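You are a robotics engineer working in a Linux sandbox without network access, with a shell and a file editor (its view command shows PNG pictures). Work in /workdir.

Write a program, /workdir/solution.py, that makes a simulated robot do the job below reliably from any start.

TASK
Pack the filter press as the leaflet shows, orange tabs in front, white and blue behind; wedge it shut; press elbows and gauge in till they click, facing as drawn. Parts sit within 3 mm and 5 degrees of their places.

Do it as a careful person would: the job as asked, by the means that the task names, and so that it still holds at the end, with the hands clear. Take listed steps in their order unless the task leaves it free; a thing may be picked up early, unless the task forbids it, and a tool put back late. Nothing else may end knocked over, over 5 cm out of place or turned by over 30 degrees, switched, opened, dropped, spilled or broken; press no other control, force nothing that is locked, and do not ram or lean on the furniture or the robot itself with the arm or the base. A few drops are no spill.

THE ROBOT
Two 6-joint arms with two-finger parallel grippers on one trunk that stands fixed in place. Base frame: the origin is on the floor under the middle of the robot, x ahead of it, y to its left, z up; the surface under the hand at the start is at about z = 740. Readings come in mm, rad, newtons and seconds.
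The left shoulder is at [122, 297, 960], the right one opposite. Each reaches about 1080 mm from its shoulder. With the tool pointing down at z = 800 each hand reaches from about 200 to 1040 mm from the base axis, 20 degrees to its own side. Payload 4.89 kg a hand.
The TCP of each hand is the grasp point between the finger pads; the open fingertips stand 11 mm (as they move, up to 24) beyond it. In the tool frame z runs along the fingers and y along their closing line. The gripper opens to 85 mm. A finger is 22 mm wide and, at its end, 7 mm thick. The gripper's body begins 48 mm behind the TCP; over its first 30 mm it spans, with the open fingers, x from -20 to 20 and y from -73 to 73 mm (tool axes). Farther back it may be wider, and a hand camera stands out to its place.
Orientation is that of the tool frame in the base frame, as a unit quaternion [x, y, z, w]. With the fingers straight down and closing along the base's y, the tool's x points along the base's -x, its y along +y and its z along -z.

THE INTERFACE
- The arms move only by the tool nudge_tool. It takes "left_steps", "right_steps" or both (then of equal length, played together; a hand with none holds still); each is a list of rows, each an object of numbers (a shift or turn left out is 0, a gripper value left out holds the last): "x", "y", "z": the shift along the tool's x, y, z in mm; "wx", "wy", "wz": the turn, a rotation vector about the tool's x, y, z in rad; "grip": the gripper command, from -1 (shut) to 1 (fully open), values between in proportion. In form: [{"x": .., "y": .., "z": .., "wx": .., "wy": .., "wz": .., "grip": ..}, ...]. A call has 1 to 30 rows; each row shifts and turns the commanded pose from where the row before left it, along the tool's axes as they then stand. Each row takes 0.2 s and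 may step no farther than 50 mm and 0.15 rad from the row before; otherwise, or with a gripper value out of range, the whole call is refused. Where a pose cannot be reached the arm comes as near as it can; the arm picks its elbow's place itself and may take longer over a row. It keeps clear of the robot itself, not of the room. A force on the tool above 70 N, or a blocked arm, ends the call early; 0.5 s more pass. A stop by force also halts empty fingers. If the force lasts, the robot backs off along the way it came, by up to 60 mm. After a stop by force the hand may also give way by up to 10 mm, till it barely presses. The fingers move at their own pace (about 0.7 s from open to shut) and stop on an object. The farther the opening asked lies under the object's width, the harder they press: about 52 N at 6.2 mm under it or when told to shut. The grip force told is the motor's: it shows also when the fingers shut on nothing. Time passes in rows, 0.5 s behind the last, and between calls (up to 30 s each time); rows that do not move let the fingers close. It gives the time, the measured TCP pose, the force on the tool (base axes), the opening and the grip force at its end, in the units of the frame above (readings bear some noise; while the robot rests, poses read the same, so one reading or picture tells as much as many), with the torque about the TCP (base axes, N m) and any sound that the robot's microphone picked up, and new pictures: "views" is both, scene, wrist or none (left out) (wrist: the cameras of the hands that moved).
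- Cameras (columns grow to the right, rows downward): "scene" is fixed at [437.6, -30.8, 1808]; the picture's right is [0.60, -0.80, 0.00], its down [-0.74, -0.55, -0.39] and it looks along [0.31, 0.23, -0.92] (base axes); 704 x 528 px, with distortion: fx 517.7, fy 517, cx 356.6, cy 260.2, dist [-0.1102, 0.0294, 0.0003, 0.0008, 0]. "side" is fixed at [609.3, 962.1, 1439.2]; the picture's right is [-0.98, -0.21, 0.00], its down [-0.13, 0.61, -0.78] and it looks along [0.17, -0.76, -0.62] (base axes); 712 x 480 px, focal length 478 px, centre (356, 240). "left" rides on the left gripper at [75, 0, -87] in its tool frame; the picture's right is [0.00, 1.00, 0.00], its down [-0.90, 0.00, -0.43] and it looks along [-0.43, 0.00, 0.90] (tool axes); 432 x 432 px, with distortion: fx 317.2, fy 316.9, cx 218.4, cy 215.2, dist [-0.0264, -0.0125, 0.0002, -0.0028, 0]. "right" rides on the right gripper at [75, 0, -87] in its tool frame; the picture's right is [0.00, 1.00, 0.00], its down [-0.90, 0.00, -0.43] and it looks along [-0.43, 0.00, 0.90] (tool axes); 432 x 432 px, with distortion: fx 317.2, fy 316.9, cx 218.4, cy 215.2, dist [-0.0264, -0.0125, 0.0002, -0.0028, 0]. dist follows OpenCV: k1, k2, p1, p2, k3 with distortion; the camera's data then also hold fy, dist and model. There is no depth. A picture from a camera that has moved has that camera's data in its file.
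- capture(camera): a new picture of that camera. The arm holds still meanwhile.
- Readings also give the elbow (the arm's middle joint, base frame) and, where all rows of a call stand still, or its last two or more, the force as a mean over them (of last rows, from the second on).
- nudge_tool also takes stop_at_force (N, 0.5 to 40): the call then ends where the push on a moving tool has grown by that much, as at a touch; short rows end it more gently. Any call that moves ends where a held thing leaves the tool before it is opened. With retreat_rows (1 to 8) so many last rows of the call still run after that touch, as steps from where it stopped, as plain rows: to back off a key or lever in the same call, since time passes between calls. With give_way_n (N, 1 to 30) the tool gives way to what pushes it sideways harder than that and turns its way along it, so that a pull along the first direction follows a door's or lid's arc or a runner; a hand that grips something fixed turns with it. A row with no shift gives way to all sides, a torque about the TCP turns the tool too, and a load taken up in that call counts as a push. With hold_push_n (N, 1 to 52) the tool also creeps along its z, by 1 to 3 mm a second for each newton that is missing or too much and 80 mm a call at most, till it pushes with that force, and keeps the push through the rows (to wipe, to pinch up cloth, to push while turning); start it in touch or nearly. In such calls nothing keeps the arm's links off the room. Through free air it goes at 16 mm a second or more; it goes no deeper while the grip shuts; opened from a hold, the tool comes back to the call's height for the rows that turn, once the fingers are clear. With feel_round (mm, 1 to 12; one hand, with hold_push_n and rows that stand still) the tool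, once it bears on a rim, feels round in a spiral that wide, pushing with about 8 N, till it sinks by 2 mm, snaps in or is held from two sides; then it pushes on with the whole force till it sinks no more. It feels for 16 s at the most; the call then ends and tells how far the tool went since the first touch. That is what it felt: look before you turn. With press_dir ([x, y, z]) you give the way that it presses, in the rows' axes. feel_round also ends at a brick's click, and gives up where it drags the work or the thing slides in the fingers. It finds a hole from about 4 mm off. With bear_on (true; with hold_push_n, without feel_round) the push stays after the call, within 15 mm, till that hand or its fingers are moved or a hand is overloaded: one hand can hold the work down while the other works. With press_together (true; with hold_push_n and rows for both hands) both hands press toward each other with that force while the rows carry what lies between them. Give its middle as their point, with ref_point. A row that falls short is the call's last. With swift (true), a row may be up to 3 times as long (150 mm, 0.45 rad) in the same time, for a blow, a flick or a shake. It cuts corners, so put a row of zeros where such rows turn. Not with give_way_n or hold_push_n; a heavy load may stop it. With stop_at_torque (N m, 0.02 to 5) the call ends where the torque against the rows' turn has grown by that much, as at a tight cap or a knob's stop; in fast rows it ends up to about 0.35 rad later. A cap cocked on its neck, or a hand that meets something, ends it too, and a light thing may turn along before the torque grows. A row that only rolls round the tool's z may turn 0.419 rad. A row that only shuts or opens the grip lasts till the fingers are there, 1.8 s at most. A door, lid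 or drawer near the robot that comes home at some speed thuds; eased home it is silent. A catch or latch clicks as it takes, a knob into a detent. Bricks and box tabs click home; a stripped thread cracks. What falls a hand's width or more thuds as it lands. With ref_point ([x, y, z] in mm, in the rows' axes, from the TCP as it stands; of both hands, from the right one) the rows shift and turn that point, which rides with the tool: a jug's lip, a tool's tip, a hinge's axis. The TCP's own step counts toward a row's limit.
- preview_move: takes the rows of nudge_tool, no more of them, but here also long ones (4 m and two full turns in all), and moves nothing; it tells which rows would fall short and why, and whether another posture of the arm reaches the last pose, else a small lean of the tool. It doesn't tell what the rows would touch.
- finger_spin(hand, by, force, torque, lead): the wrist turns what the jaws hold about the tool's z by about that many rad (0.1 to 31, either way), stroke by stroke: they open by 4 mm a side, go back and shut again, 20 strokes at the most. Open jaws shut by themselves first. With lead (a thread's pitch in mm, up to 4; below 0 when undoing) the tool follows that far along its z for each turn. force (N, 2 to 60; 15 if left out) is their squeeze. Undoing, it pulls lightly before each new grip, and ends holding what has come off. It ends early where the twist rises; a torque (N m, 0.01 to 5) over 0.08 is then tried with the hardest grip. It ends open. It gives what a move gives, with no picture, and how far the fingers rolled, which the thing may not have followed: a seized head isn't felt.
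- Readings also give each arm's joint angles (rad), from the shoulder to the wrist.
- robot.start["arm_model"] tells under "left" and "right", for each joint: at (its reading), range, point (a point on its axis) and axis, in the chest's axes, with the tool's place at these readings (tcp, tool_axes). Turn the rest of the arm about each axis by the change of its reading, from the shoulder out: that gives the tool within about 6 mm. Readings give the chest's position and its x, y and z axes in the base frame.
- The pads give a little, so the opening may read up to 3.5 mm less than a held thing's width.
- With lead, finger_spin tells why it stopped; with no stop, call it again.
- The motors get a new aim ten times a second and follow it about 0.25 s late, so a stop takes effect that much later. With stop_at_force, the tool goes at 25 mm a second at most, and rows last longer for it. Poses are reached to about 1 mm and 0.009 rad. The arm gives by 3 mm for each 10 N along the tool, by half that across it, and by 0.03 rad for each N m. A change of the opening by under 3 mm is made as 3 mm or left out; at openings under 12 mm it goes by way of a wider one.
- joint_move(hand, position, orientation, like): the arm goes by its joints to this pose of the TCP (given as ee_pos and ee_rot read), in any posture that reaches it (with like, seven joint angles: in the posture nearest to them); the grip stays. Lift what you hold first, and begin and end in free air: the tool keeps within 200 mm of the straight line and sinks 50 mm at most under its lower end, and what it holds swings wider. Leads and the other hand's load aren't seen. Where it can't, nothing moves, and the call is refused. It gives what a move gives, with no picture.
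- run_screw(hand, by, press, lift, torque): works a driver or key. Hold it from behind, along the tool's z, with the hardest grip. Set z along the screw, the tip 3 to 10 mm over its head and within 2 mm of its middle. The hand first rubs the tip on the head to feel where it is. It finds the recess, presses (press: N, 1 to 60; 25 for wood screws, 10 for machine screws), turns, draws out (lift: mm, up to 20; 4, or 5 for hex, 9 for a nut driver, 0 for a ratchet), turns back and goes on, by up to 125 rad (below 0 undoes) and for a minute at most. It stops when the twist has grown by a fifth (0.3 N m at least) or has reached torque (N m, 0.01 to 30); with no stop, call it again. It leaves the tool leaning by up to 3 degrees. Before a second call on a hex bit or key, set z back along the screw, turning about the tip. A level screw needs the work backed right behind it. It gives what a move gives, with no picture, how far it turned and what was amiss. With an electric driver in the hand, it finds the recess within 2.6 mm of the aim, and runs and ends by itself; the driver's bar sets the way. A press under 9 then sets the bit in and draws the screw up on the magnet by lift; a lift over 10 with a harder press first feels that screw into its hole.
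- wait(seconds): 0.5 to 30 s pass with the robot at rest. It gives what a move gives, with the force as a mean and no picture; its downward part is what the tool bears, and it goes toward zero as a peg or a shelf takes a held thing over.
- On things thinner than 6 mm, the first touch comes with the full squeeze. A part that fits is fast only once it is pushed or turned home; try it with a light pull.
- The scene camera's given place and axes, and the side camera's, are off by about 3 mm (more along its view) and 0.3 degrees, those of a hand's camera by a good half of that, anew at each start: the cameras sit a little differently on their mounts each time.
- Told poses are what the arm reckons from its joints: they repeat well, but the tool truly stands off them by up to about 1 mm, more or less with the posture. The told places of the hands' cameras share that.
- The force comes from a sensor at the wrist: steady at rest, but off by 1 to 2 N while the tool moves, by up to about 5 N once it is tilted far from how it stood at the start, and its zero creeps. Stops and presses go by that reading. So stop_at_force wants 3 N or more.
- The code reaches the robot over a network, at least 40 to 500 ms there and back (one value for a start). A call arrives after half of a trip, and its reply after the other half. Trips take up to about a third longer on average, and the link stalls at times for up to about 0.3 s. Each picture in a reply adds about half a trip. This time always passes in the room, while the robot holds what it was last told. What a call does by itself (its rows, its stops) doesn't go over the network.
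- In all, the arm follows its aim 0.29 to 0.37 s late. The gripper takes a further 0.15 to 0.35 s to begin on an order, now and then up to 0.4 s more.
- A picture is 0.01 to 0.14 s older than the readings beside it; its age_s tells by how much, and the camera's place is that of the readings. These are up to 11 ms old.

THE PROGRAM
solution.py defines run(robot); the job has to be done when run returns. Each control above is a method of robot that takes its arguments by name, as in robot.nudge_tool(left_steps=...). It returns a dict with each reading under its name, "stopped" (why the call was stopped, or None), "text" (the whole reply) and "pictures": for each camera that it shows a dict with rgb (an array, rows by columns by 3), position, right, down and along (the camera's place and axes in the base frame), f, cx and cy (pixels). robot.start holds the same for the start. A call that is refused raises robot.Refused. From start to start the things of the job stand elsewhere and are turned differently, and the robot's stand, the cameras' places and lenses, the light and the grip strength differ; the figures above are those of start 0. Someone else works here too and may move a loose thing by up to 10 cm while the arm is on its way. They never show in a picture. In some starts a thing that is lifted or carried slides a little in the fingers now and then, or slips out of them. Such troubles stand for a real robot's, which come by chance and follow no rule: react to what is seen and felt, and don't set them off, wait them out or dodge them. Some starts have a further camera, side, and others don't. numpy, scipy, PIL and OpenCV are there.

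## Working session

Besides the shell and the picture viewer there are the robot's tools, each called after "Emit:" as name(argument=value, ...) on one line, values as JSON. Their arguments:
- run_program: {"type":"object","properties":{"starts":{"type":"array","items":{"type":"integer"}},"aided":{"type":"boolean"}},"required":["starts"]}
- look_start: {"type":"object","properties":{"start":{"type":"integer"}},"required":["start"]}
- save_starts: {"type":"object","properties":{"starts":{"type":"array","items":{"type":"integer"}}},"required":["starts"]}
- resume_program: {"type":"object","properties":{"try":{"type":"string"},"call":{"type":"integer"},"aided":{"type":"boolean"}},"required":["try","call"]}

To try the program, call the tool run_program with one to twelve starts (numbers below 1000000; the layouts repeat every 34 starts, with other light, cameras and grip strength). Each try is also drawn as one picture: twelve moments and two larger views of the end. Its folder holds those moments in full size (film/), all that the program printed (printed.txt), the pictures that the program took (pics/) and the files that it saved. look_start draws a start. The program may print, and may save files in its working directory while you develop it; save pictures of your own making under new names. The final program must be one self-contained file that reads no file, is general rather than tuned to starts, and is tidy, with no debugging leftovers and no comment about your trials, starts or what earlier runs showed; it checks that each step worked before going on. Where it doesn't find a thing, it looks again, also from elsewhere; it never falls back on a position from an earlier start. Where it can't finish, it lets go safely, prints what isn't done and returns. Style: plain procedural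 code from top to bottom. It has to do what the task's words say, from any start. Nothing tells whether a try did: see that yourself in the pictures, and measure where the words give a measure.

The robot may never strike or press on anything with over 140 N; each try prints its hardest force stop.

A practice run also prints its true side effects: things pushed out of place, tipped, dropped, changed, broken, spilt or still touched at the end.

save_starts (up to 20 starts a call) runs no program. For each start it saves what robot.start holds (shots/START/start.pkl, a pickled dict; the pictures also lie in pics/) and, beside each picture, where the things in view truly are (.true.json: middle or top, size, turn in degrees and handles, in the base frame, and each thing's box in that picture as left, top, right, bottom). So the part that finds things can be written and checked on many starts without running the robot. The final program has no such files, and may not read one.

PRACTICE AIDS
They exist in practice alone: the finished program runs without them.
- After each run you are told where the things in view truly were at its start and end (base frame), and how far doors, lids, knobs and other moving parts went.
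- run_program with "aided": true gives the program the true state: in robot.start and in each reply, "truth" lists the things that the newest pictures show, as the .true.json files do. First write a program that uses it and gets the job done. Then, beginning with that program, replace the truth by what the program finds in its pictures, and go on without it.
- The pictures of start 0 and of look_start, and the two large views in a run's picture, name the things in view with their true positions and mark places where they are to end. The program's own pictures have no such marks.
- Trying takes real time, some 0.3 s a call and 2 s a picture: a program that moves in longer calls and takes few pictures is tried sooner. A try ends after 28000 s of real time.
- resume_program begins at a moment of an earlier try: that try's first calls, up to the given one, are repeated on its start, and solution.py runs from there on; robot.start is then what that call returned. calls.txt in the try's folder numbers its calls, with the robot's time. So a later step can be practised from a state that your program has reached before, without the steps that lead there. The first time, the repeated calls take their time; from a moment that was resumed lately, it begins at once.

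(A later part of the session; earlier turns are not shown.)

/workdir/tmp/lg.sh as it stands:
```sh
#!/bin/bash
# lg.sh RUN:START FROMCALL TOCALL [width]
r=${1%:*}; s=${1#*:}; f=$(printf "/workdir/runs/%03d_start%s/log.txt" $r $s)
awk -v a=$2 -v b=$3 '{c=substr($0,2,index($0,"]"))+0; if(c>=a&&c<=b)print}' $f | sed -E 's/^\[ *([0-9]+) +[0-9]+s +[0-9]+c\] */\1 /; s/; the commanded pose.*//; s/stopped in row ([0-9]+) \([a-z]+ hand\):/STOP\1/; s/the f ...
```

```bash
cd /workdir; cat src/p6_handling.py
```

```text
# ---------------------------------------------------------------- handling

def seat_pose(part, offset=(0, 0, 0)):
    return state["stand"]["pose"] @ shift(np.add(part["seat"], offset))


def misfit(part):
    """Distance and angle between a part and its seat."""
    return apart(part["pose"], seat_pose(part), part["shape"]["middle"])


def is_within(part, distance, degrees):
    return part["pose"] is not None and np.all(np.less(misfit(part), (distance, degrees)))


def tool_for(hand, pose):
    """Where the tool is when the part in it has this pose."""
    return pose @ inv(state["held"][hand][1])


def grasp_now(hand):
    return dict(state["grasp"][hand], pose=inv(state["held"][hand][1]))


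def can_seat(hand, part):
    slack = -1 if part["kind"] in PLATES else -3
    return state["grasp"][hand]["seats"] and can_place(hand, part, seat_pose(part), grasp_now(hand), slack)


def measure(hand, views):
    """See how the part sits in the fingers: it may have slid, swung between the pads or rolled."""
    part = state["held"][hand][0]
    before, axes = part["pose"], state["tool"][hand] @ shift((0, 0, 20)) @ turn(X, 90)
    flat = part["kind"] in PLATES or part["kind"] == "gauge" and state["grasp"][hand]["seats"]
    freedom = (3, 3, 0.6, 1, 1, 5) if flat else (3, 3, 0.8, 4, 4, 6)
    rolls = swings(before, (0,) if flat else range(-24, 25, 12))
    motions = [swing @ roll for swing in swings(axes, range(-24, 25, 8)) for roll in rolls]
    if track([part], views, freedom, 10, axes, motions) < SURE:
        part["pose"] = before
        views = more_views(part, views, len(views) + 1)
        score, fitted = track([part], views, freedom, 16, axes, motions), part["pose"]
        if score > SURE or rummage(part, views, carry(before, part["shape"]["middle"]), 25) < score + 0.05:
            part["pose"] = fitted
        if agreement([part], views) < SURE - 0.1:
            part["pose"] = before
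            raise Trouble(f"the {part['kind']} is not made out in the {hand} hand")
    hold(hand, part)


def recheck(part, view):
    """Correct the pose of a resting part, and of the things around it."""
    refresh(view)
    before = part["pose"]
    if part["kind"] not in PLATES or not part["on"]:
        score = track([part], [view], LYING, 10, None, swings(shift(middle(part)), (0, -15, 15)))
    elif part["on"] is state["stand"]:
        score = track([part], [view], HANGING, 10, hanging_axes(part))
    else:
        score = track_plate(part, [view])
    if score < SURE - 0.1:
        part["pose"] = before
        if part["on"] and not state["stocked"]:
            raise Mishap(f"the {part['kind']} is not made out where it was")
        lose(part, "is not where it was")


def approach(hand, part, grasp):
    """Bring the open hand up to a part and look at it. Returns whether it is still as the grasp was planned for."""
    park(OTHER[hand])
    before = part["pose"]
    try:
        travel(hand, before @ grasp["pose"] @ BACK, grasp["opening"])
        recheck(part, photograph(hand))
    except Trouble:
        state["failures"].append((hand, grasp["pose"]))
        raise
    distance, degrees = apart(before, part["pose"], part["shape"]["middle"])
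    return distance < 7 and degrees < 10 and room_to_come(hand, part, part["pose"], grasp) > 0


def close_on(hand, part, grasp):
    """Go in from close by, shut the fingers and feel whether the part is between them."""
    tool = part["pose"] @ grasp["pose"]
    slide(hand, tool @ shift((0, 0, -50)))
    if slide(hand, tool, 7) and apart(tool, state["tool"][hand])[0] > 3:
        problem = "met something on its way to"
    else:
        set_width(hand, 0)
        if abs(state["width"][hand] - grasp["width"]) < 3:
            state["grasp"][hand] = grasp
            hold(hand, part)
            return
        problem = "missed"
        set_width(hand, grasp["opening"])
    slide(hand, tool @ BACK)
    state["failures"].append((hand, grasp["pose"]))
    raise Trouble(f"the {hand} hand {problem} the {part['kind']}")


def let_go(hand):
    """Open the fingers a little and back off."""
    state["held"][hand] = None
    set_width(hand, state["grasp"][hand]["opening"])
    slide(hand, state["aim"][hand] @ BACK, 15)


def take(hand, part, grasp):
    """Pick a part up. If it sticks, or weighs so much that something must hang on it, put it back."""
    if not approach(hand, part, grasp):
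        return
    unloaded = state["load"][hand]
    close_on(hand, part, grasp)
    below, plugged, hung = state["aim"][hand], part["clicked"], part["on"] and part["kind"] in PLATES
    path = not part["on"] and way_out(hand, part, grasp_now(hand))
    path = path or steps(below, shift(Z * rise_of(part["kind"])) @ below, 1 if plugged else 5)
    part.update(on=None, clicked=False)
    stuck = send(hand, path, stop_at_force=18 if plugged else 15)
    heavy = state["load"][hand] - unloaded > 4 + 2 * (part["kind"] == "follower") + len(state["failures"]) / 2
    if stuck or heavy:
        reached = np.argmin([sum(apart(pose, state["aim"][hand])) for pose in path])
        send(hand, [*path[:reached][::-1], below], stop_at_force=30 if plugged else 12)
        let_go(hand)
        state["failures"].append((hand, grasp["pose"]))
        part["clicked"] = part["kind"] not in PLATES and is_within(part, 5, 180)
        lose(part, "does not come loose")
    if not hung:
        measure(hand, [photograph(hand)])


def hand_over(hand, part, takers):
    """Pass the part to the other hand, in the first of these grasps that works. Returns whether there is a way to."""
    other = OTHER[hand]
    meetings = ((meeting_pose(hand, part, grasp_now(hand), grasp), grasp) for _, grasp in itertools.islice(takers, 3))
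    pose, grasp = next((meeting for meeting in meetings if meeting[0] is not None), (None, None))
    if pose is None:
        return False
    travel(hand, tool_for(hand, pose))
    travel(other, part["pose"] @ grasp["pose"] @ BACK, grasp["opening"])
    measure(hand, [photograph(hand), photograph(other)])
    astray, _ = apart(part["pose"] @ grasp["pose"] @ BACK, state["aim"][other])
    if hands_fit(grasp_now(hand), grasp, 0.3) and astray < 30:
        close_on(other, part, grasp)
        let_go(hand)
        measure(other, [photograph(hand), photograph(other)])
    return True


def regrasp(hand, part):
    """Work toward a grasp that seats the part: through the other hand, or by way of a resting place."""
    giver, goal = grasp_now(hand), seat_pose(part)
    if hand_over(hand, part, taking_grasps(giver, seating_grasps(OTHER[hand], part, goal), (2.5, 1))):
        return
    rest = best_rest(hand, part, [giver], goal, 0.5)
    if rest is None:
        holds = ranked((grasp["cost"], grasp) for grasp in grasps_of(part["kind"]) if not grasp["seats"])
        seating = seating_grasps(hand, part, goal)
        relays = (option for option in taking_grasps(giver, holds) if any(taking_grasps(option[1], seating)))
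        if hand_over(hand, part, relays):
            return
        rest = next(resting_places(hand, part, [giver], 0.5), None)
        if rest is None and hand_over(hand, part, taking_grasps(giver, holds, (2.5, 1))):
            return
    put_down(hand, part, rest)


def lower(hand, pose, force):
    """Let the held part down to a pose. If it meets something on the way, lift it again."""
    above, part = state["aim"][hand], state["held"][hand][0]
    if slide(hand, tool_for(hand, pose), force) and part["pose"][2, 3] > pose[2, 3] + 4.5:
        slide(hand, above)
        raise Mishap(f"the {part['kind']} met something on its way down")


def hover(hand, part, base, place):
    """Bring the part to a place in the frame of a thing, and correct that by what the cameras see of both.

    A fitting hides its stem from the camera of its own hand, so the other hand looks from the side.
    """
    park(OTHER[hand])
    for _ in range(3):
        travel(hand, tool_for(hand, base["pose"] @ place))
        views = [photograph(hand)]
        refresh(views[0])
        if part["kind"] not in PLATES and base is state["stand"]:
            views += [aligned(view) for view in more_views(part, views, 2)[1:]]
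        measure(hand, views)
        goal = tool_for(hand, base["pose"] @ place)
        distance, degrees = apart(goal, state["aim"][hand])
        if distance < 12 and degrees < 5:
            other = gripper(state["tool"][OTHER[hand]], 85)
            if clearance(hand, [goal, shift(Z * -50) @ goal], 35, [other], None, other["pose"]).min() < 8:
                park(OTHER[hand])
            slide(hand, goal)
            return
    raise Trouble(f"the {part['kind']} does not sit still in the {hand} hand")


def put_down(hand, part, rest):
    """Put the part in a resting place: in a rack or on bare table."""
    if rest is None:
        raise NoWay(f"there is no place to put the {part['kind']} down")
    rack, pose, _ = rest
    base = rack or dict(pose=np.eye(4))
    place = inv(base["pose"]) @ pose
    hover(hand, part, base, shift(Z * rise_of(part["kind"])) @ place)
    lower(hand, base["pose"] @ shift(Z * 0.5) @ place, 6)
    let_go(hand)
    part.update(pose=base["pose"] @ place, on=rack)


def hang(hand, plate):
    """Let a plate down onto the rails a little behind the pack and slide it up; the wedge goes straight in."""
    stand, wedge = state["stand"], plate["kind"] == "wedge"
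    pack = [one for one in with_riders(stand) if one["kind"] in PLATES]
    lag = max([0] + [carry(inv(seat_pose(one)), middle(one))[0] for one in pack])
    gap = 0 if wedge else 5 + lag * (lag > 2)
    hover(hand, plate, stand, shift(np.add(plate["seat"], (gap, 0, rise_of(plate["kind"])))))
    if not can_seat(hand, plate):
        return
    if wedge:
        lower(hand, seat_pose(plate, (0, 0, -2)), 25)
    else:
        lower(hand, seat_pose(plate, (gap, 0, 0.5)), 8)
        slide(hand, shift(stand["pose"][:3, 0] * -(gap + 1.5)) @ state["aim"][hand], 12, 1.5)
    let_go(hand)
    plate.update(pose=seat_pose(plate), on=stand)
    if gap > 5:
        put(pack, [seat_pose(one) for one in pack])


def push_down(hand, *forces, **options):
    """Bear straight down with these forces, one after the other."""
    for force in forces:
        down = list(map(float, -state["aim"][hand][2, :3]))
        send(hand, [state["aim"][hand]] * 12, hold_push_n=force, press_dir=down, **options)


def turn_true(hand, part):
    """See how a fitting stands in the mouth of its socket, and turn it till it faces as drawn."""
    before = part["pose"]
    if track([part], [photograph(hand)], PLUGGED, 2, None, swings(before, (0, -10, 10))) < SURE:
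        part["pose"] = before
    hold(hand, part)
    yaw = np.degrees(rotation_vector(inv(seat_pose(part)) @ part["pose"])[2])
    if abs(yaw) > 2:
        slide(hand, turn(Z, -yaw, seat_pose(part)[:3, 3]) @ state["aim"][hand])


def press_in(hand, part):
    """Feel a fitting into its socket and press until it clicks; let go only if it stands in the socket."""
    hover(hand, part, state["stand"], shift(np.add(part["seat"], (0, 0, 25))))
    if not can_seat(hand, part):
        return
    above, clicks, goal = state["aim"][hand], state["clicks"], seat_pose(part)
    slide(hand, tool_for(hand, goal), 6, 2)
    push_down(hand, 10)
    if part["pose"][2, 3] > goal[2, 3] + 4.5:
        push_down(hand, 10, feel_round=4)
    if state["clicks"] == clicks and part["pose"][2, 3] < goal[2, 3] + 4.5:
        turn_true(hand, part)
        push_down(hand, 52, 2)
    part["clicked"] = state["clicks"] > clicks
    if not part["clicked"]:
        carried, part["pose"] = state["held"][hand], goal
        hold(hand, part)
        views = [aligned(view) for view in more_views(part, [photograph(hand)], 2)]
        if track([part], views, PLUGGED, 2, None, swings(goal, (0, -10, 10))) < SURE or not is_within(part, 6, 15):
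            state["held"][hand] = carried
            if not slide(hand, above, 18, 1.5):
                raise Trouble(f"the {part['kind']} did not go into its socket")
    let_go(hand)
    part.update(pose=goal, on=state["stand"])


def check(part):
    """Measure a part in the stand from close by. Returns whether it is seen there."""
    plate, before, points = part["kind"] in PLATES, part["pose"], top_points([part])
    views = []
    for hand in HANDS:
        view = dict(state["lens"][hand], pose=state["tool"][hand] @ state["lens"][hand]["pose"], hands=[])
        if norm(view["pose"][:3, 3] - middle(part)) < 330 and in_sight(view, points, [part]).mean() > 0.3:
            views.append(photograph(hand))
    for count in (1, 2) if plate else (2, 3):
        part["pose"] = before
        views = more_views(part, views, count)
        if not views:
            return False
        refresh(views[0])
        before = part["pose"]
        seen = [views[0], *map(aligned, views[1:])]
        if plate:
            score = track([part], seen, HANGING, 10, hanging_axes(part))
        else:
            score = track([part], seen, PLUGGED, 3, None, swings(before, range(-30, 31, 10)))
        if score > SURE and is_within(part, 2, 2.5):
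            break
    if score < SURE - 0.1:
        part["pose"] = before
    return score >= SURE - 0.1


def adjust(part):
    """Set a part right that is not quite home: shift a plate, or press a fitting with the fingertips."""
    options = [(cost, hand, grasp) for hand in HANDS for cost, grasp in seating_grasps(hand, part, part["pose"])[:1]]
    if not options:
        raise NoWay(f"no hand gets at the {part['kind']} in the stand")
    _, hand, grasp = ranked(options)[0]
    if not approach(hand, part, grasp):
        return
    if part["kind"] in PLATES:
        close_on(hand, part, grasp)
        slide(hand, tool_for(hand, seat_pose(part, (0, 0, -2 if part["kind"] == "wedge" else 0.3))), 15, 1)
        let_go(hand)
    else:
        tool = part["pose"] @ grasp["pose"]
        tool[:3, 3] = carry(part["pose"], Z * part["shape"]["high"][2]) - tool[:3, 2] * fingertip(0)
        above, clicks = shift(Z * 20) @ tool, state["clicks"]
        send(hand, steps(state["aim"][hand], above) + [above] * 5, 0)
        slide(hand, shift(Z * -6) @ tool, 6, 2)
        push_down(hand, 52, 2)
        slide(hand, above)
        part["clicked"] = state["clicks"] > clicks
    part["pose"] = seat_pose(part)
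```

```bash
cd /workdir; cat src/p9_main.py; cat runs/019_start126/printed.txt; grep -n "gauge" runs/019_start126/log.txt | cut -c1-200 | head -60
```

```text
# ---------------------------------------------------------------- the job

def begin_afresh():
    """For the next part: no stock taken yet, no arm that found no way, no failed grasps, and all steps left."""
    state.update(stocked=False, detours=0, failures=[], patience=26)


def start_up(robot):
    """Take in the arms as they stand, and calibrate the hands' cameras."""
    world.clear()
    state.update(robot=robot, table=TABLE, top=None, random=np.random.default_rng(0), gains={}, clicks=0)
    # For each hand: its measured pose, opening and load, what it holds and how, its arm and its camera.
    state.update(tool={}, width={}, load={}, held=dict.fromkeys(HANDS), grasp={}, parked=dict.fromkeys(HANDS, False),
                 arms={hand: read_arm(robot.start, hand) for hand in HANDS},
                 lens={hand: dict(score=-1) for hand in HANDS})
    begin_afresh()
    note(robot.start)
    state["aim"] = dict(state["tool"])
    for hand in HANDS:
        calibrate(hand, robot.start["pictures"][hand])


def survey():
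    """Find all that the job needs, and all that is in its way."""
    kinds = ("stand", "leaflet", "full frame rack", "full plate rack", "bar", "red elbow", "blue elbow", "gauge")
    things = [new_thing(kind) for kind in kinds]
    world.extend(things)
    state["stand"] = things[0]
    find(things)
    for thing in things:
        if thing["pose"] is None and size_of(thing) < 100:
            find_part(thing)
        elif thing["pose"] is None and thing["kind"] not in ("bar", "leaflet"):
            raise Trouble(f"the {thing['kind']} is not found")


def part_for(seat):
    return next((thing for thing in world if thing["seat"] == seat), None)


def is_home(part, strict):
    """Whether a part sits in its seat; strictly, with room for the error of measuring."""
    if part["kind"] in PLATES:
        return not holder(part) and (is_within(part, 2.3, 2.7) if strict else is_within(part, 3, 5))
    return part["clicked"] and is_within(part, 4, 4 if strict else 5)


def advance(kind, seat):
    """Take the next step that brings a part of this kind to its seat. Returns whether it is there."""
    part, goal = part_for(seat), state["stand"]["pose"] @ shift(seat)
    hand = part and holder(part)
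    if hand and can_seat(hand, part):
        (hang if kind in PLATES else press_in)(hand, part)
    elif hand:
        regrasp(hand, part)
    elif part and not part["redo"] and is_within(part, 8, 35):
        part["on"] = state["stand"]
        if not check(part):
            lose(part, "is not in its seat")
        if is_home(part, part["tries"] < 2):
            return True
        part["tries"] += 1
        part["redo"] = part["clicked"] or part["tries"] % 4 == 0
        if not part["redo"] and is_within(part, 8, 35):
            adjust(part)
    else:
        parts = [part] if part else [thing for thing in others() if thing["kind"] == kind and not thing["seat"]]
        pick = pick_to_seat(parts, goal) or pick_to_rest(parts, goal)
        if not pick and not state["stocked"]:
            raise Mishap(f"no hand gets at the {kind}")
        pick = pick or tight_pick(parts[0])
        if not pick:
            state["patience"] -= 6
            lose(parts[0], "cannot be picked up")
        pick[1].update(seat=seat, redo=False)
        take(*pick)
    return False


def install(kind, seat):
    """Bring a part of this kind to its seat, and put up with what goes wrong on the way."""
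    begin_afresh()
    upset = False
    while state["patience"] > 0:
        state["patience"] -= 1
        lost = [thing for thing in world if thing["pose"] is None and "last" in thing]
        for part in lost:
            find_part(part)
        try:
            if upset:
                upset, state["stocked"] = False, True
                take_stock()
            if advance(kind, seat):
                return
        except Trouble as trouble:
            print(f"Trying again: {trouble}.")
            upset = isinstance(trouble, Mishap)
            if isinstance(trouble, NoWay):
                state["detours"] += 1
                with contextlib.suppress(Trouble):
                    park_free_hands()
    raise Trouble(f"the {kind} does not get to its place")


def final_check():
    """Measure all parts once more, and set right what the later steps have shifted."""
    for _, seat in SEATS:
        part = part_for(seat)
        with contextlib.suppress(Trouble):
            if check(part) and not is_home(part, False) and not part["clicked"] and is_within(part, 8, 35):
                adjust(part)
                check(part)


def free_hands():
    """Put down what a hand still holds, and move both arms clear."""
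    for hand in HANDS:
        try:
            if state["held"][hand]:
                part = state["held"][hand][0]
                put_down(hand, part, next(resting_places(hand, part, [grasp_now(hand)], 0.5), None))
        except Trouble:
            with contextlib.suppress(Trouble):
                slide(hand, shift(Z * (state["table"] - state["aim"][hand][2, 3])) @ state["aim"][hand], 5)
                if state["held"][hand]:
                    let_go(hand)
    with contextlib.suppress(Trouble):
        park_free_hands()


def run(robot):
    start_up(robot)
    try:
        survey()
        for kind, seat in SEATS:
            install(kind, seat)
        final_check()
    except Trouble as trouble:
        print(f"Giving up: {trouble}.")
    undone = [f"{kind} (part {number})" for number, (kind, seat) in enumerate(SEATS, 1)
              if not (part_for(seat) and is_home(part_for(seat), False))]
    free_hands()
    print("Not in place: " + ", ".join(undone) + "." if undone else "The press is packed, wedged and fitted.")
Trying again: the gauge does not come loose.
Giving up: the gauge is not found.
Not in place: gauge (part 16).
w0.4/0.9 o0.6/0.7 b0.4/0.9 o0.3/0.4 w0.4/0.6 o0.6/0.7 b0.5/0.9 o0.3/0.1 w0.8/0.3 o0.6/0.6 b0.2/0.8 f0.2/0.5 w0.3/0.3 r0.4/1.0 b0.3/0.4
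14:[  3    12s   12c]  #10 seek gauge [v3] 0.76  -> [558.0, 517.5, 748.6] yaw -30.3 z [-0.5, -0.86, -0.0]
121:[ 26    77s   22c]  inspect gauge
122:[ 26    77s   22c]   look pts 205.34 [gauge]
125:[ 28    82s   23c]   #69 seek gauge [v28] 0.86 moved [-1.5, 0.0, 2.2] [-0.1, -0.9, 0.0] -> [555.9, 516.2, 748.6] yaw -31.3 z [-0.52, -0.85, 0.0]
126:[ 28    82s   23c]   look pts 205.34 [gauge] [v28]
129:[ 30    86s   23c]   #70 agreement gauge [v28,v30] 0.82 [555.9, 516.0, 748.6] yaw -31.5 z [-0.52, -0.85, 0.0]
682:[296   779s   50c] install gauge [-97,0,106]
683:[296   779s   50c]  pick_to_seat [gauge] [649.5, 65.2, 845.5] yaw -90.1 z [0.0, 0.0, 1.0]
684:[296   779s   51c]   = [left,gauge,grasp(w17 o30 c0.0)]
685:[296   779s   51c]  take left gauge grasp(w17 o30 c0.0)
689:[299   792s   51c]   #188 track gauge [v299] 0.83 moved [-0.6, -0.0, 0.7] [0.4, 0.0, -0.2] -> [555.1, 515.7, 748.8] yaw -31.4 z [-0.52, -0.85, -0.01]
690:[299   792s   51c]   close_on left gauge grasp(w17 o30 c0.0)
694:[302   798s   51c]   way_out left gauge grasp(w17 o30 c0.0)
698:[304   801s   52c]   #189 track gauge [v304] 0.83 moved [0.1, -0.8, -0.3] [1.3, 0.3, -0.1] -> [555.4, 516.0, 794.8] yaw -31.0 z [-0.51, -0.86, -0.03]
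699:[304   801s   52c]  regrasp left gauge
700:[304   801s   52c]   hand_over left gauge gen
706:[309   815s   52c]    #190 track gauge [v308,v309] 0.83 moved [-0.0, 0.2, 0.2] [-1.5, 0.3, 0.4] -> [624.3, 216.7, 843.2] yaw 0.3 z [0.01, -0.7, 0.72]
707:[309   815s   52c]    close_on right gauge grasp(w16.4 o29.4 c0.0)
715:[316   827s   53c]    #191 track gauge [v315,v316] 0.76 moved [-0.5, 0.1, -0.3] [-0.1, -0.2, -0.1] -> [623.7, 217.0, 843.0] yaw 0.2 z [0.0, -0.7, 0.72]
717:[316   827s   53c]  press_in right gauge
723:[319   836s   53c]   look pts 229.85 [gauge] [v319]
728:[322   846s   54c]   #194 track gauge [v319,v100322] 0.72 moved [0.9, -0.1, 0.3] [0.1, -0.3, 0.1] -> [650.0, 63.9, 870.5] yaw -90.1 z [-0.0, 0.0, 1.0]
735:[328   865s   54c]   turn_true right gauge
737:[329   865s   54c]    #195 track gauge [v329] 0.64 moved [1.1, -1.8, 1.2] [0.2, -0.0, 10.2] -> [647.8, 63.2, 849.5] yaw -80.3 z [-0.02, -0.01, 1.0]
743:[334   879s   54c]  check gauge
745:[335   879s   54c]   look pts 229.85 [gauge] [v335]
752:[337   883s   55c]   #199 track gauge [v335,v100337] 0.74 moved [-0.0, -0.3, -0.6] [0.3, -0.1, -10.2] -> [650.6, 64.7, 845.0] yaw -100.6 z [-0.0, 0.0, 1.0]
753:[337   883s   55c]   look pts 229.85 [gauge] [v335,v337]
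762:[340   892s   57c]   #203 track gauge [v335,v200337,v100340] 0.74 moved [0.1, -0.5, -0.3] [0.2, -0.1, -10.1] -> [650.3, 64.5, 845.3] yaw -100.5 z [-0.0, 0.0, 1.0]
764:[340   892s   57c]     misfit gauge [0.1, -0.5, -0.3] [0.2, -0.1, -10.1] True
765:[340   892s   57c]  pick_to_seat [gauge] [650.8, 64.7, 845.7] yaw -90.4 z [-0.0, 0.0, 1.0]
766:[340   892s   57c]   = [right,gauge,grasp(w16.4 o29.4 c0.0)]
767:[340   892s   57c]  take right gauge grasp(w16.4 o29.4 c0.0)
774:[343   902s   57c]   #207 track gauge [v343] 0.72 moved [-1.0, 0.4, -0.0] [0.2, 0.0, -0.5] -> [650.8, 65.3, 845.4] yaw -100.8 z [-0.01, 0.0, 1.0]
775:[343   902s   57c]   close_on right gauge grasp(w16.4 o29.4 c0.0)
783:[350   917s   57c]   !! the gauge does not come loose
784:[350   917s   57c]  find_part gauge
785:[350   917s   57c]   locate gauge [651.0, 65.4, 790.0] 110
792:[354   924s   62c]    #208 seek gauge [v352,v354] 0.56 moved [110.5, 22.9, -226.2] [17.7, -49.9, 95.8] -> [760.7, 218.4, 748.6] yaw -47.0 z [-0.73, -0.68, 0.0]
793:[354   924s   63c]    #209 rummage gauge [v352,v354] 0.41  -> [763.8, 217.1, 750.7] yaw -51.3 z [-0.78, -0.63, -0.01]
794:[354   924s   63c]    look pts 229.85 [gauge] []
797:[356   934s   63c]    look pts 229.85 [gauge] [v356]
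801:[359   942s   64c]    look pts 229.85 [gauge] [v356,v359]
805:[362   955s   70c]    #210 seek gauge [v356,v359,v362] 0.27 moved [19.3, 5.4, -1.2] [64.3, -82.8, -36.2] -> [778.4, 215.7, 748.6] yaw -60.5 z [-0.87, -0.49, -0.0]
806:[362   955s   71c]    #211 rummage gauge [v356,v359,v362] 0.0 moved [20.0, 9.8, 0.8] [-45.6, 14.5, 66.1] -> [773.8, 192.2, 747.2] yaw 8.3 z [-0.73, -0.22, 0.64]
807:[362   955s   71c]    look pts 229.85 [gauge] []
810:[364   965s   71c]    look pts 229.85 [gauge] [v364]
813:[366   968s   72c]    look pts 229.85 [gauge] [v364,v366]
817:[369   980s   78c]    #212 seek gauge [v364,v366,v369] 0.3 moved [9.6, 9.8, 3.8] [20.6, 12.5, -9.5] -> [776.5, 209.1, 748.6] yaw -71.0 z [-0.95, -0.33, 0.0]
818:[369   980s   80c]    #213 rummage gauge [v364,v366,v369] 0.0 moved [11.9, 0.9, -7.4] [-8.2, -3.5, 176.4] -> [787.8, 196.9, 753.5] yaw -178.6 z [-0.78, -0.26, 0.56]
822:[371   994s   80c]   locate gauge [645.0, -460.0, 740.0] 54.92
829:[375  1005s   85c]    #214 seek gauge [v373,v375] 0.34 moved [4.1, 5.7, 6.0] [6.5, -66.3, -10.6] -> [633.2, -497.5, 748.6] yaw 153.1 z [0.45, 0.89, -0.0]
830:[375  1005s   86c]    #215 rummage gauge [v373,v375] 0.26  -> [633.3, -497.6, 750.0] yaw 152.7 z [0.46, 0.89, -0.03]
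832:[375  1005s   86c]   locate gauge [705.0, 390.0, 740.0] 54.92
839:[379  1020s   90c]    #216 seek gauge [v377,v379] 0.22 moved [-18.4, 11.4, 23.3] [-128.6, 10.1, 86.2] -> [712.4, 378.8, 748.6] yaw 120.4 z [-0.86, -0.51, -0.0]
840:[379  1020s   91c]    #217 rummage gauge [v377,v379] 0.0  -> [663.2, 401.1, 757.0] yaw 76.6 z [0.98, -0.18, 0.06]
845:[382  1033s   91c]   locate gauge [740.0, 205.0, 740.0] 54.92
852:[386  1046s   96c]    #218 seek gauge [v384,v386] 0.29 moved [11.2, -1.8, 27.7] [1.3, -58.3, 162.0] -> [741.0, 184.8, 748.6] yaw 42.5 z [-0.68, 0.74, -0.0]
853:[386  1046s   97c]    #219 rummage gauge [v384,v386] 0.0  -> [764.1, 186.2, 779.6] yaw -121.1 z [-0.67, 0.31, -0.68]
855:[386  1046s   97c]   locate gauge [990.0, 250.0, 740.0] 54.92
```

```bash
cd /workdir; cat src/p4_looking.py
```

```text
# ---------------------------------------------------------------- looking

# The table is mapped in square cells.
CELL = 5.0
CELLS = np.stack(np.meshgrid(np.arange(-200, 1500, CELL), np.arange(-1400, 1400, CELL), [0.0]), -1)[:, :, 0]
# What betrays a thing from afar: colour, height and size of its blot, and how far its middle may be from that.
BLOTS = {"stand": ("green", 60, 60, 160), "full frame rack": ("orange", 90, 50, 80),
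         "full plate rack": ("blue", 90, 60, 90), "leaflet": ("white", 130, 70, 160), "bar": ("grey", 17, 18, 90),
         "red elbow": ("red", 10, 8, 20), "blue elbow": ("blue", 10, 8, 20), "gauge": ("black", 16, 12, 26)}
BLOTS.update({kind: (colour.replace("pale", "white"), 14, 22, 48) for kind, (colour, _, _) in PLATES.items()})
# The agreement that is worth a closer look, and the one that is believed.
ROUGH, SURE = 0.36, 0.55


def calibrate(hand, shot):
    """Find how the hand's camera truly sits, from the edges of the open finger pads."""
    view = make_view(shot, np.ones(3))
    view["pose"] = inv(state["tool"][hand]) @ view["pose"]
    results, best = [], np.eye(4)
    for offsets in (grid(6, 2, (X, Y, Z)), grid(6, 1, (Z,))):
        for offset in offsets:
            pads = new_thing("pad edges", shift(offset) @ best)
            fit([pads], [view], (3, 3, 3, 0.01, 0.01, 0.01), view["pose"], (5, 4, 3, 2, 1.5))
            results.append((edge_share([pads], [view]), pads["pose"]))
        score, best = ranked(results)[-1]
    if score > state["lens"][hand]["score"]:
        state["lens"][hand] = dict(view, score=score, pose=inv(best) @ view["pose"])


def photograph(camera):
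    """What a camera sees, with the arms as they stand."""
    if camera in state["views"]:
        return state["views"][camera]
    shot = state["robot"].capture(camera=camera)["pictures"][camera]
    gains = state["gains"].setdefault(camera, [])
    gain = wood_gain(shot["rgb"])
    if gain is not None:
        gains.append(gain)
    hands = [gripper(state["tool"][hand], state["width"][hand]) for hand in HANDS]
    view = make_view(shot, np.median(gains, axis=0) if gains else np.ones(3), hands, 0.003)
    if camera in HANDS:
        if state["width"][camera] >= 85 and state["lens"][camera]["score"] < 0.95:
            calibrate(camera, shot)
        view["pose"] = state["tool"][camera] @ state["lens"][camera]["pose"]
    state["views"][camera] = view
    return view


def look(points, distance, group=(), unlike=()):
    """Take a picture with a free hand, from where it sees most of the points and unlike the views given."""
    target, options = (points.min(0) + points.max(0)) / 2, []
    points = points[::len(points) // 60 + 1]
    busy = [gripper(state["tool"][hand], state["width"][hand]) for hand in HANDS if state["held"][hand]]
    for hand in HANDS:
        if state["held"][hand]:
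            continue
        lens = state["lens"][hand]
        aim = carry(lens["pose"], distance * unit(np.array([0, -0.2, 1])))
        sideways = np.cross(unit((target - state["arms"][hand]["points"][0]) * (1, 1, 0)), Z)
        leans = [turn(sideways, lean) for lean in (0, 18, 36, 50, -18)]
        if busy or unlike:
            leans += [turn(turn(Z, swing)[:3, :3] @ sideways, lean) for swing in (60, -60) for lean in (30, 50)]
        tools = [lean @ turn(Z, yaw) @ turn(Y, 180) for lean in leans for yaw in range(0, 360, 30)]
        tools = [shift(target - carry(tool, aim)) @ tool for tool in tools]
        joints, reached, _ = solve_arm(hand, [state["aim"][hand], *tools])
        for index in np.flatnonzero(reached[1:] & (joints[1:, 2] > 0.3)):
            tool = tools[index]
            view = dict(lens, pose=tool @ lens["pose"], hands=[gripper(tool, 85), *busy])
            ray = unit(target - view["pose"][:3, 3])
            cost = 1 + ray[2] - (2 + 2 * len(busy)) * in_sight(view, points, list(group)).mean()
            likeness = [ray @ unit(target - other["pose"][:3, 3]) for other in unlike]
            cost += sum(4 * max(0, alike - 0.75) + (alike > 0.97) for alike in likeness)
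            options.append((cost + 0.02 * abs(joints[1 + index] - joints[0]).sum(), hand, tool))
    for _, hand, tool in ranked(options):
        if clearance(hand, [tool], 85, others() + busy, None, busy[0]["pose"] if busy else None)[0] > 12:
            with contextlib.suppress(NoWay):
                travel(hand, tool, 85)
                return photograph(hand)
    raise NoWay("no camera gets a close view")


def more_views(part, views, count):
    """These views of a part and further ones from other sides, up to so many, as far as the hands can get them."""
    with contextlib.suppress(NoWay):
        while len(views) < count:
            views = [*views, look(carry(part["pose"], part["shape"]["hull"]), 150 + size_of(part), [part], views)]
    return views


def top_points(group):
    skin, _ = gather(group, "skin", "skin_colour")
    return skin[skin[:, 1, 2] > 0.5, 0]


def over_table(points):
    column, row = np.rint((points[:, :2] - CELLS[0, 0, :2]) / CELL).astype(int).T
    return np.pad(state["top"], 1)[np.clip(row + 1, 0, len(CELLS) + 1), np.clip(column + 1, 0, CELLS.shape[1] + 1)]


def arm_lengths():
    """How far each cell is from each arm's shoulder, seen from above."""
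    return np.array([norm((CELLS - arm["points"][0])[..., :2], axis=2) for arm in state["arms"].values()])


def map_table(view):
    """Which cells belong to the table: the convex hull of the largest wooden patch."""
    wood = colour_at(view, project(view, CELLS + Z * state["table"]), CHANNELS.index("wood")) > 0.5
    patches = cv2.morphologyEx(wood.astype(np.uint8), cv2.MORPH_OPEN, np.ones((5, 5), np.uint8))
    count, labels, sizes, _ = cv2.connectedComponentsWithStats(cv2.dilate(patches, np.ones((9, 9), np.uint8)))
    if count < 2:
        return None
    largest = patches * (labels == 1 + sizes[1:, cv2.CC_STAT_AREA].argmax())
    return cv2.fillConvexPoly(np.zeros_like(patches), cv2.convexHull(cv2.findNonZero(largest)), 1) > 0


def blots(view, kind, anywhere=False):
    """The likeliest spots for a thing, by its colour where no other thing explains that: on bare table, or anywhere."""
    colour, height, size, _ = BLOTS[kind]
    eye, points = view["pose"][:3, 3], CELLS + Z * (state["table"] + height)
    pixels, match = project(view, points[state["top"]]), np.zeros(state["top"].shape)
    blur = 2 + 0.004 * (eye[2] - state["table"])
    share, behind = first_hit(eye, points[state["top"]], others() + view["hands"], blur)
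    own = {tint for tint, _, _ in COLOURS[colour]}
    unlike = np.array([name == "grey" and colour == "white" or bool(parts) and own.isdisjoint(part[0] for part in parts)
                       for name, parts in COLOURS.items()])
    match[state["top"]] = telling_colours(view, pixels, behind)[:, CHANNELS.index(colour)]
    match[state["top"]] *= (share == 1) | (anywhere & unlike[behind])
    match[match < 0.2] = 0
    density = cv2.GaussianBlur(match, (0, 0), size / CELL)
    if size < 25:
        density -= cv2.GaussianBlur(match, (0, 0), 2.5 * size / CELL)
    spots = []
    while len(spots) < 3 and density.max() > 0.04:
        point = points.reshape(-1, 3)[density.argmax()]
        density[norm(points - point, axis=2) < 3 * size] = 0
        spots.append(eye + (point - eye) * first_hit(eye, point[None], others() if anywhere else [])[0] - Z * height)
    return spots


def rests(kind):
    """The poses in which a thing may rest on the table, with its middle over the origin."""
    if kind in PLATES:
        poses = [shift(Z * PLATES[kind][1] / 2) @ turn(Y, 90 * side) for side in (1, -1)]
    elif kind.endswith("elbow"):
        poses = [shift(Z * 8.4) @ turn(X, 90 * side) @ turn(Z, 8.5 * side) for side in (1, -1)]
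    elif kind == "gauge":
        poses = [shift(Z * 8.6) @ turn(X, 90 * side) for side in (1, -1)]
    else:
        poses = [np.eye(4)]
    return [shift(-carry(pose, shape_of(kind)["middle"]) * (1, 1, 0)) @ pose for pose in poses]


def seek(thing, views, spot, reach):
    """Find a thing that rests near a spot on the table, however it is turned. Returns the agreement."""
    small = reach < 60
    yaws = range(0, 180 if thing["kind"].endswith(("rack", "bar")) else 360, 15 if small else 6)
    thing["pose"] = np.eye(4)
    poses = [shift(spot) @ turn(Z, yaw) @ rest for rest in rests(thing["kind"]) for yaw in yaws]
    if thing["kind"] == "leaflet":
        poses = [pose for pose in poses if pose[:2, 1] @ unit(spot[:2]) > 0.5]
    return hunt([thing], views, poses, grid(reach, reach / (8 if small else 13)), LYING if small else STANDING, tries=5)


def overviews():
    """Views of the table: of the fixed cameras first, then of the hands, beginning where those saw nothing."""
    want = np.ones(CELLS.shape[:2], np.float32)
    for camera in ("scene", "side"):
        if camera in state["robot"].start["pictures"]:
            park_free_hands()
            view = photograph(camera)
            if state["top"] is None:
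                state["top"] = map_table(view)
                if state["top"] is None:
                    raise Trouble("the table is not found")
            yield view
            if camera == "scene":
                want[state["top"]] -= 0.9 * in_sight(view, CELLS[state["top"]] + Z * (state["table"] + 8), [])
    want *= state["top"] & (arm_lengths().min(0) < 1050)
    for thing in others():
        local = carry(inv(thing["pose"]), CELLS + Z * state["table"])[..., :2]
        want[((local > thing["shape"]["low"][:2] - 10) & (local < thing["shape"]["high"][:2] + 10)).all(2)] *= 0.1
    for _ in range(10):
        spot = CELLS.reshape(-1, 3)[cv2.GaussianBlur(want, (0, 0), 70 / CELL).argmax()]
        distance = norm(CELLS - spot, axis=2)
        near = (distance < 170) & (want >= 0.5 * want[distance < 170].max())
        want[distance < 70] *= 0.2
        try:
            view = look(CELLS[near] + Z * (state["table"] + 8), 400)
        except NoWay:
            want[near] = 0
            continue
        yield view
        want[want > 0] *= 1 - 0.97 * in_sight(view, CELLS[want > 0] + Z * (state["table"] + 8), [])


def spot_in(view, thing):
    """The poses in which a view shows a thing well enough, best first."""
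    found = []
    for spot in blots(view, thing["kind"]):
        found.append((seek(thing, [view], spot, BLOTS[thing["kind"]][3]), thing["pose"]))
        thing["pose"] = None
        if found[-1][0] > SURE + 0.15:
            break
    return [pose for score, pose in ranked(found)[::-1] if score > ROUGH]


def with_riders(thing):
    """A stand or rack and all that sits in it."""
    return [thing] + [rider for rider in others(thing) if rider["on"] is thing]


def swings(axes, angles):
    return [axes @ turn(Z, angle) @ inv(axes) for angle in angles]


def track(group, views, freedom, reach, axes=None, motions=(np.eye(4),)):
    """Correct the pose of things that are about where they are thought to be. Returns the agreement."""
    poses = [thing["pose"] for thing in group]
    axes = shift(middle(group[0])) if axes is None else axes
    fit(group, views, freedom, axes)
    score, fitted = agreement(group, views), [thing["pose"] for thing in group]
    if score < 0.8:
        put(group, poses)
        offsets = grid(reach, reach / 5, axes[:3, :2].T)
        wide = hunt(group, views, motions, offsets, freedom, axes, 2 + len(motions) // 10)
        if wide > score + 0.04:
            return wide
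        put(group, fitted)
    return score


def hanging_axes(plate):
    return plate["pose"] @ shift((0, 0, 90))


def track_plate(plate, views):
    """Correct the pose of a hanging plate and see which side its tab is on."""
    results, before = [], plate["pose"]
    for yaw in (0, 180) if PLATES[plate["kind"]][2] else (0,):
        plate["pose"] = before @ turn(Z, yaw)
        results.append((track([plate], views, HANGING, 10, hanging_axes(plate)) - yaw / 9000, plate["pose"]))
    score, plate["pose"] = ranked(results)[-1]
    return score


def unpack_rack(rack, views):
    """Tell the plates of a full rack apart, and how they hang."""
    kind = rack["kind"][5:]
    poses = [rack["pose"] @ shift((x, 0, 0)) for x in rack_slots(kind)]
    lug = [(x, y, 95) for x in (-3, 0, 3) for y in range(-48, 49, 4)]
    match = [{name: sum(colour_at(view, project(view, carry(pose, lug)), CHANNELS.index(PLATES[name][0])).mean()
                        for view in views) for name in RACKS[kind]} for pose in poses]
    order = max(set(itertools.permutations(RACKS[kind])), key=lambda names: sum(map(dict.get, match, names)))
    plates = [dict(new_thing(name, pose), on=rack) for name, pose in zip(order, poses)]
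    rack.update(kind=kind, shape=shape_of(kind))
    world.extend(plates)
    for plate in plates * 2:
        track_plate(plate, views)
    usual = sum(plate["pose"][:3, 0] for plate in plates if PLATES[plate["kind"]][2])
    for plate in plates:
        if not PLATES[plate["kind"]][2] and plate["pose"][:3, 0] @ usual < 0:
            plate["pose"] = plate["pose"] @ turn(Z, 180)


def inspect(thing):
    """Look at a roughly found thing from close by and correct its pose. Returns whether it is truly there."""
    group, kind = with_riders(thing), thing["kind"]
    size = size_of(thing)
    if kind == "leaflet":
        thing["doubt"] = 8
        return True
    views = [look(top_points(group), 175 + 0.38 * size, group)]
    if size < 170:
        score = seek(thing, views, middle(thing) * (1, 1, 0) + Z * state["table"], 24)
    else:
        motions = swings(shift(middle(thing)), (0, -4, 4) + (180,) * (kind == "stand"))
        score = hunt(group, views, motions, grid(20, 4), STANDING, tries=2)
    if score < SURE - 0.1:
        return False
    if kind != "bar":
        views.append(look(top_points(group), 175 + 0.38 * size, group, views))
        fit(group, views, LYING if size < 170 else (10, 10, 4, 0.1, 0.1, 5))
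    if agreement(group, views) < SURE:
        return False
    if kind == "stand" and abs(thing["pose"][2, 3] - state["table"]) > 3.5:
        state["table"] = thing["pose"][2, 3]
    if size > 170:
        thing["pose"][2, 3] = state["table"]
        fit(group, views, SETTLED)
    if kind.startswith("full"):
        unpack_rack(thing, views)
    thing["doubt"] = 0
    return True


def find(things):
    """Look for things all over the table, until they are all found or no view is left."""
    for view in overviews():
        guesses = []
        for thing in things:
            if thing["pose"] is None:
                guesses.append((thing, spot_in(view, thing)))
                thing.update(pose=next(iter(guesses[-1][1]), None), doubt=15)
        for thing, poses in guesses:
            for thing["pose"] in poses:
                with contextlib.suppress(NoWay):
                    if inspect(thing):
                        break
            else:
                thing["pose"] = None
        if all(thing["pose"] is not None for thing in things):
            return


def locate(part, spot, reach):
    """Look from several sides whether a part lies near a spot, on the table or on other things."""
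    region, views = spot + grid(reach, reach / 3), []
    for _ in range(2):
        views.append(look(region, 200 + 1.2 * reach, unlike=views))
    if rummage(part, views, spot + Z * 10, reach) < ROUGH:
        return False
    for _ in range(2):
        before = middle(part)
        score = rummage(part, more_views(part, [], 3) or views, before, size_of(part) / 4)
        if score > SURE + 0.15 or norm(middle(part) - before) < 5:
            break
    return score > SURE


def find_part(part):
    """Look for a lost part: where it was last, wherever a view shows its colour, and at last in the stand and racks."""
    first = [(np.minimum(part["last"], (np.inf, np.inf, state["table"] + 50)), 110)] if "last" in part else []
    later = ((spot, 15 + size_of(part) / 2) for view in overviews() for spot in blots(view, part["kind"], True))
    inside = [(carry(thing["pose"], (x, 0, 50)), 85) for thing in fixtures() if thing["kind"] != "bar"
              for x in (-65, 65)]
    tried = []
    for spot, reach in itertools.chain(first, later, inside):
        if all(norm(spot - other) > 30 for other in tried):
            tried.append(spot)
            with contextlib.suppress(Trouble):
                if locate(part, spot, reach):
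                    part["doubt"] = 0
                    return
            part["pose"] = None
    raise Trouble(f"the {part['kind']} is not found")


def fixtures():
    return [thing for thing in others() if thing["kind"] in ("stand", "bar", *RACKS)]


def relocate(thing):
    """Look where the stand, a rack or the bar is now, if need be from other sides. Returns the view that shows it."""
    group, reach, failed = with_riders(thing), 120, []
    for _ in range(4):
        poses = [member["pose"] for member in group]
        view = look(top_points(group), 175 + 0.38 * size_of(thing) + 60 * len(failed), group, failed)
        fit(group, [view], STANDING)
        score, fitted = agreement(group, [view]), [member["pose"] for member in group]
        angles = range(-48, 49, 6) if reach > 20 else (0, -4, 4)
        wide = hunt(group, [view], swings(shift(middle(thing)), angles), grid(reach, reach / 12), STANDING)
        if wide < score + 0.08:
            put(group, fitted)
        if max(score, wide) < ROUGH:
            put(group, poses)
            reach, failed = 160, [*failed, view]
        elif sum(apart(poses[0], thing["pose"])) > 10:
            reach = 20
        else:
            return view
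    raise Trouble(f"the {thing['kind']} is not made out")


def overlaps(plate):
    """Whether a plate is thought to be where another one hangs."""
    return any(norm(middle(plate) - middle(other)) < 8 for other in others(plate) if other["kind"] in PLATES)


def take_stock():
    """See where the stand, the racks and the bar are now, and how the plates hang in the stand."""
    for thing in fixtures():
        try:
            view = relocate(thing)
        except Trouble as trouble:
            print(f"Going by where it was last seen: {trouble}.")
            continue
        for plate in with_riders(thing)[1:] if thing is state["stand"] else []:
            before = plate["pose"]
            for reach in (8, 22) if plate["kind"] in PLATES else ():
                if track([plate], [view], HANGING, reach, hanging_axes(plate)) > SURE and not overlaps(plate):
                    break
                plate["pose"] = before


def refresh(view):
    """Correct the poses of the stand, the racks and the bar, as far as a close view shows them."""
    for thing in fixtures():
        group = with_riders(thing)
        if in_sight(view, top_points(group), group).mean() > 0.15 and visible_edges(view, group)[3].any(1).sum() > 25:
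            poses, motions = [member["pose"] for member in group], swings(shift(middle(thing)), (0, -3, 3))
            if track(group, [view], SETTLED, 10, None, motions) < 0.25:
                put(group, poses)
                if not state["stocked"]:
                    raise Mishap(f"the {thing['kind']} is not where it was")


def aligned(view):
    """The same view, with its camera's place corrected so that the stand in it is where it is thought to be."""
    group = with_riders(state["stand"])
    poses = [thing["pose"] for thing in group]
    fit(group, [view], (2, 2, 2, 0.1, 0.1, 0.2))
    correction = poses[0] @ inv(group[0]["pose"])
    put(group, poses)
    hands = [dict(hand, pose=correction @ hand["pose"]) for hand in view["hands"]]
    return dict(view, pose=correction @ view["pose"], hands=hands)
```

```bash
cd /workdir; tmp/lg.sh 19:126 315 356 220; ls runs/019_start126 runs/019_start126/pics | head -30
```

```text
316 #191 track gauge [v315,v316] 0.76 moved [-0.5, 0.1, -0.3] [-0.1, -0.2, -0.1]
316 = True
316 press_in right gauge
317 > left 16  [279.3, 680.1, 1110.7] F [0.3, -0.2, -0.8] w 30.0
318 > right 16  [650.3, 63.3, 924.0] F [0.2, 0.5, -0.6] w 16.0
319 #192 track stand [v319] 0.79 moved [0.4, 0.7, 0.0] [0.0, -0.0, -0.2]
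320 > left 30  [562.5, 145.1, 983.9] F [1.6, 0.9, -2.5] w 84.8
321 > left 3  [571.4, 135.4, 980.9] F [1.2, 1.8, -3.3] w 84.8
322 aligned v322 [0.4, 0.0, 0.5]
322 #194 track gauge [v319,v100322] 0.72 moved [0.9, -0.1, 0.3] [0.1, -0.3, 0.1]
323 > left 30  [281.9, 672.5, 1111.9] F [0.3, -0.2, -0.2] w 84.8
324 > left 3  [279.0, 680.3, 1109.8] F [-0.2, 0.1, -0.1] w 84.8
325 > right 2  [651.2, 63.4, 923.9] F [-0.6, -0.1, -1.2] w 16.0
326 > right 13 {saf: 6} [650.3, 63.7, 907.0] F [-0.8, 0.1, -0.1] w 16.0 STOP12 force
327 > right 12 {hold_push_n: 10} [650.3, 63.8, 907.0] F [-4.6, -2.1, 10.5] w 16.0
328 > right 12 {hold_push_n: 10, feel_round: 4} [649.2, 62.8, 901.7] F [-0.8, 0.0, 1.6] w 16.0 went [-1.1, -0.9, -5.3] STOP9 sank
328 turn_true right gauge
329 #195 track gauge [v329] 0.64 moved [1.1, -1.8, 1.2] [0.2, -0.0, 10.2]
330 > right 3  [649.0, 63.0, 901.6] F [-0.2, -0.2, 2.1] w 16.0
331 > right 12 {hold_push_n: 52} [649.3, 64.2, 896.0] F [-6.2, -3.4, 49.3] w 16.0 heard: snap
332 > right 12 {hold_push_n: 2} [649.3, 64.2, 896.0] F [1.8, 3.0, 2.1] w 16.0
333 > right 1  [649.4, 64.2, 895.9] F [-0.8, -0.1, 0.1] w 29.6
334 > right 14 {saf: 15} [648.6, 63.0, 959.5] F [0.1, 0.1, -0.8] w 29.6
334 check gauge
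336 > right 11  [600.2, 98.3, 993.5] F [0.4, 0.2, 0.2] w 85.3
337 #196 track stand [v335] 0.76 moved [0.1, 0.1, 0.1] [0.0, 0.0, -0.1]
337 aligned v337 [0.3, 0.3, -1.0]
337 #199 track gauge [v335,v100337] 0.74 moved [-0.0, -0.3, -0.6] [0.3, -0.1, -10.2]
338 > left 30  [666.4, 121.4, 991.1] F [0.5, 0.8, -1.3] w 84.8
339 > left 1  [668.6, 124.1, 991.3] F [0.3, 0.6, -1.6] w 84.8
340 #200 track stand [v335] 0.76 moved [0.0, 0.0, 0.1] [0.0, 0.0, 0.0]
340 aligned v337 [0.4, 0.3, -1.0]
340 aligned v340 [1.5, -0.3, 0.7]
340 #203 track gauge [v335,v200337,v100340] 0.74 moved [0.1, -0.5, -0.3] [0.2, -0.1, -10.1]
340 = True
340 misfit gauge [0.1, -0.5, -0.3] [0.2, -0.1, -10.1] True
340 pick_to_seat [gauge] [650.8, 64.7, 845.7] yaw -90.4 z [-0.0, 0.0, 1.0]
340 = [right,gauge,grasp(w16.4 o29.4 c0.0)]
340 take right gauge grasp(w16.4 o29.4 c0.0)
341 > left 25  [279.4, 681.3, 1110.3] F [-0.2, -0.1, -0.2] w 84.8
342 > right 11  [649.8, 64.4, 963.6] F [-0.3, -0.1, -0.5] w 29.6
343 #204 track stand [v343] 0.81 moved [0.2, -0.0, 0.1] [-0.0, 0.0, 0.1]
343 #207 track gauge [v343] 0.72 moved [-1.0, 0.4, -0.0] [0.2, 0.0, -0.5]
343 close_on right gauge grasp(w16.4 o29.4 c0.0)
344 > right 2  [649.7, 65.4, 948.3] F [-0.1, -0.7, 0.1] w 29.6
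345 > right 10 {saf: 7} [649.9, 65.4, 898.3] F [0.0, -0.2, -0.1] w 29.6
346 > right 1  [649.9, 65.4, 898.4] F [0.0, -0.3, 0.0] w 16.0
347 > right 30 {saf: 18} [650.3, 65.5, 899.7] F [-1.0, -0.8, 0.1] w 16.0 heard: pop STOP9 force
348 > right 1 {saf: 30} [650.3, 65.5, 899.5] F [-0.8, -0.4, 3.8] w 16.0
349 > right 1  [650.3, 65.3, 897.5] F [-0.4, -0.3, 0.1] w 29.6
350 > right 13 {saf: 15} [649.7, 65.3, 962.4] F [-0.6, -0.4, -0.5] w 29.6
350 !! the gauge does not come loose
350 find_part gauge
350 locate gauge [651.0, 65.4, 790.0] 110
351 > right 4  [650.7, 58.9, 1024.5] F [-0.2, 0.0, -0.3] w 85.3
353 > left 17  [652.5, 241.2, 944.5] F [1.3, 1.8, -2.3] w 84.8
354 #208 seek gauge [v352,v354] 0.56 moved [110.5, 22.9, -226.2] [17.7, -49.9, 95.8]
354 #209 rummage gauge [v352,v354] 0.41 
355 > left 14  [727.3, 209.5, 886.8] F [0.0, 0.2, -0.2] w 84.8
runs/019_start126:
calls.txt
dev.pkl
film
film.png
log.txt
pics
printed.txt
solution.py

runs/019_start126/pics:
000_left.json
000_left.png
000_right.json
000_right.png
000_scene.json
000_scene.png
000_side.json
000_side.png
004_scene.json
004_scene.png
007_left.json
007_left.png
009_left.json
009_left.png
012_left.json
012_left.png
014_left.json
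014_left.png
017_right.json
```

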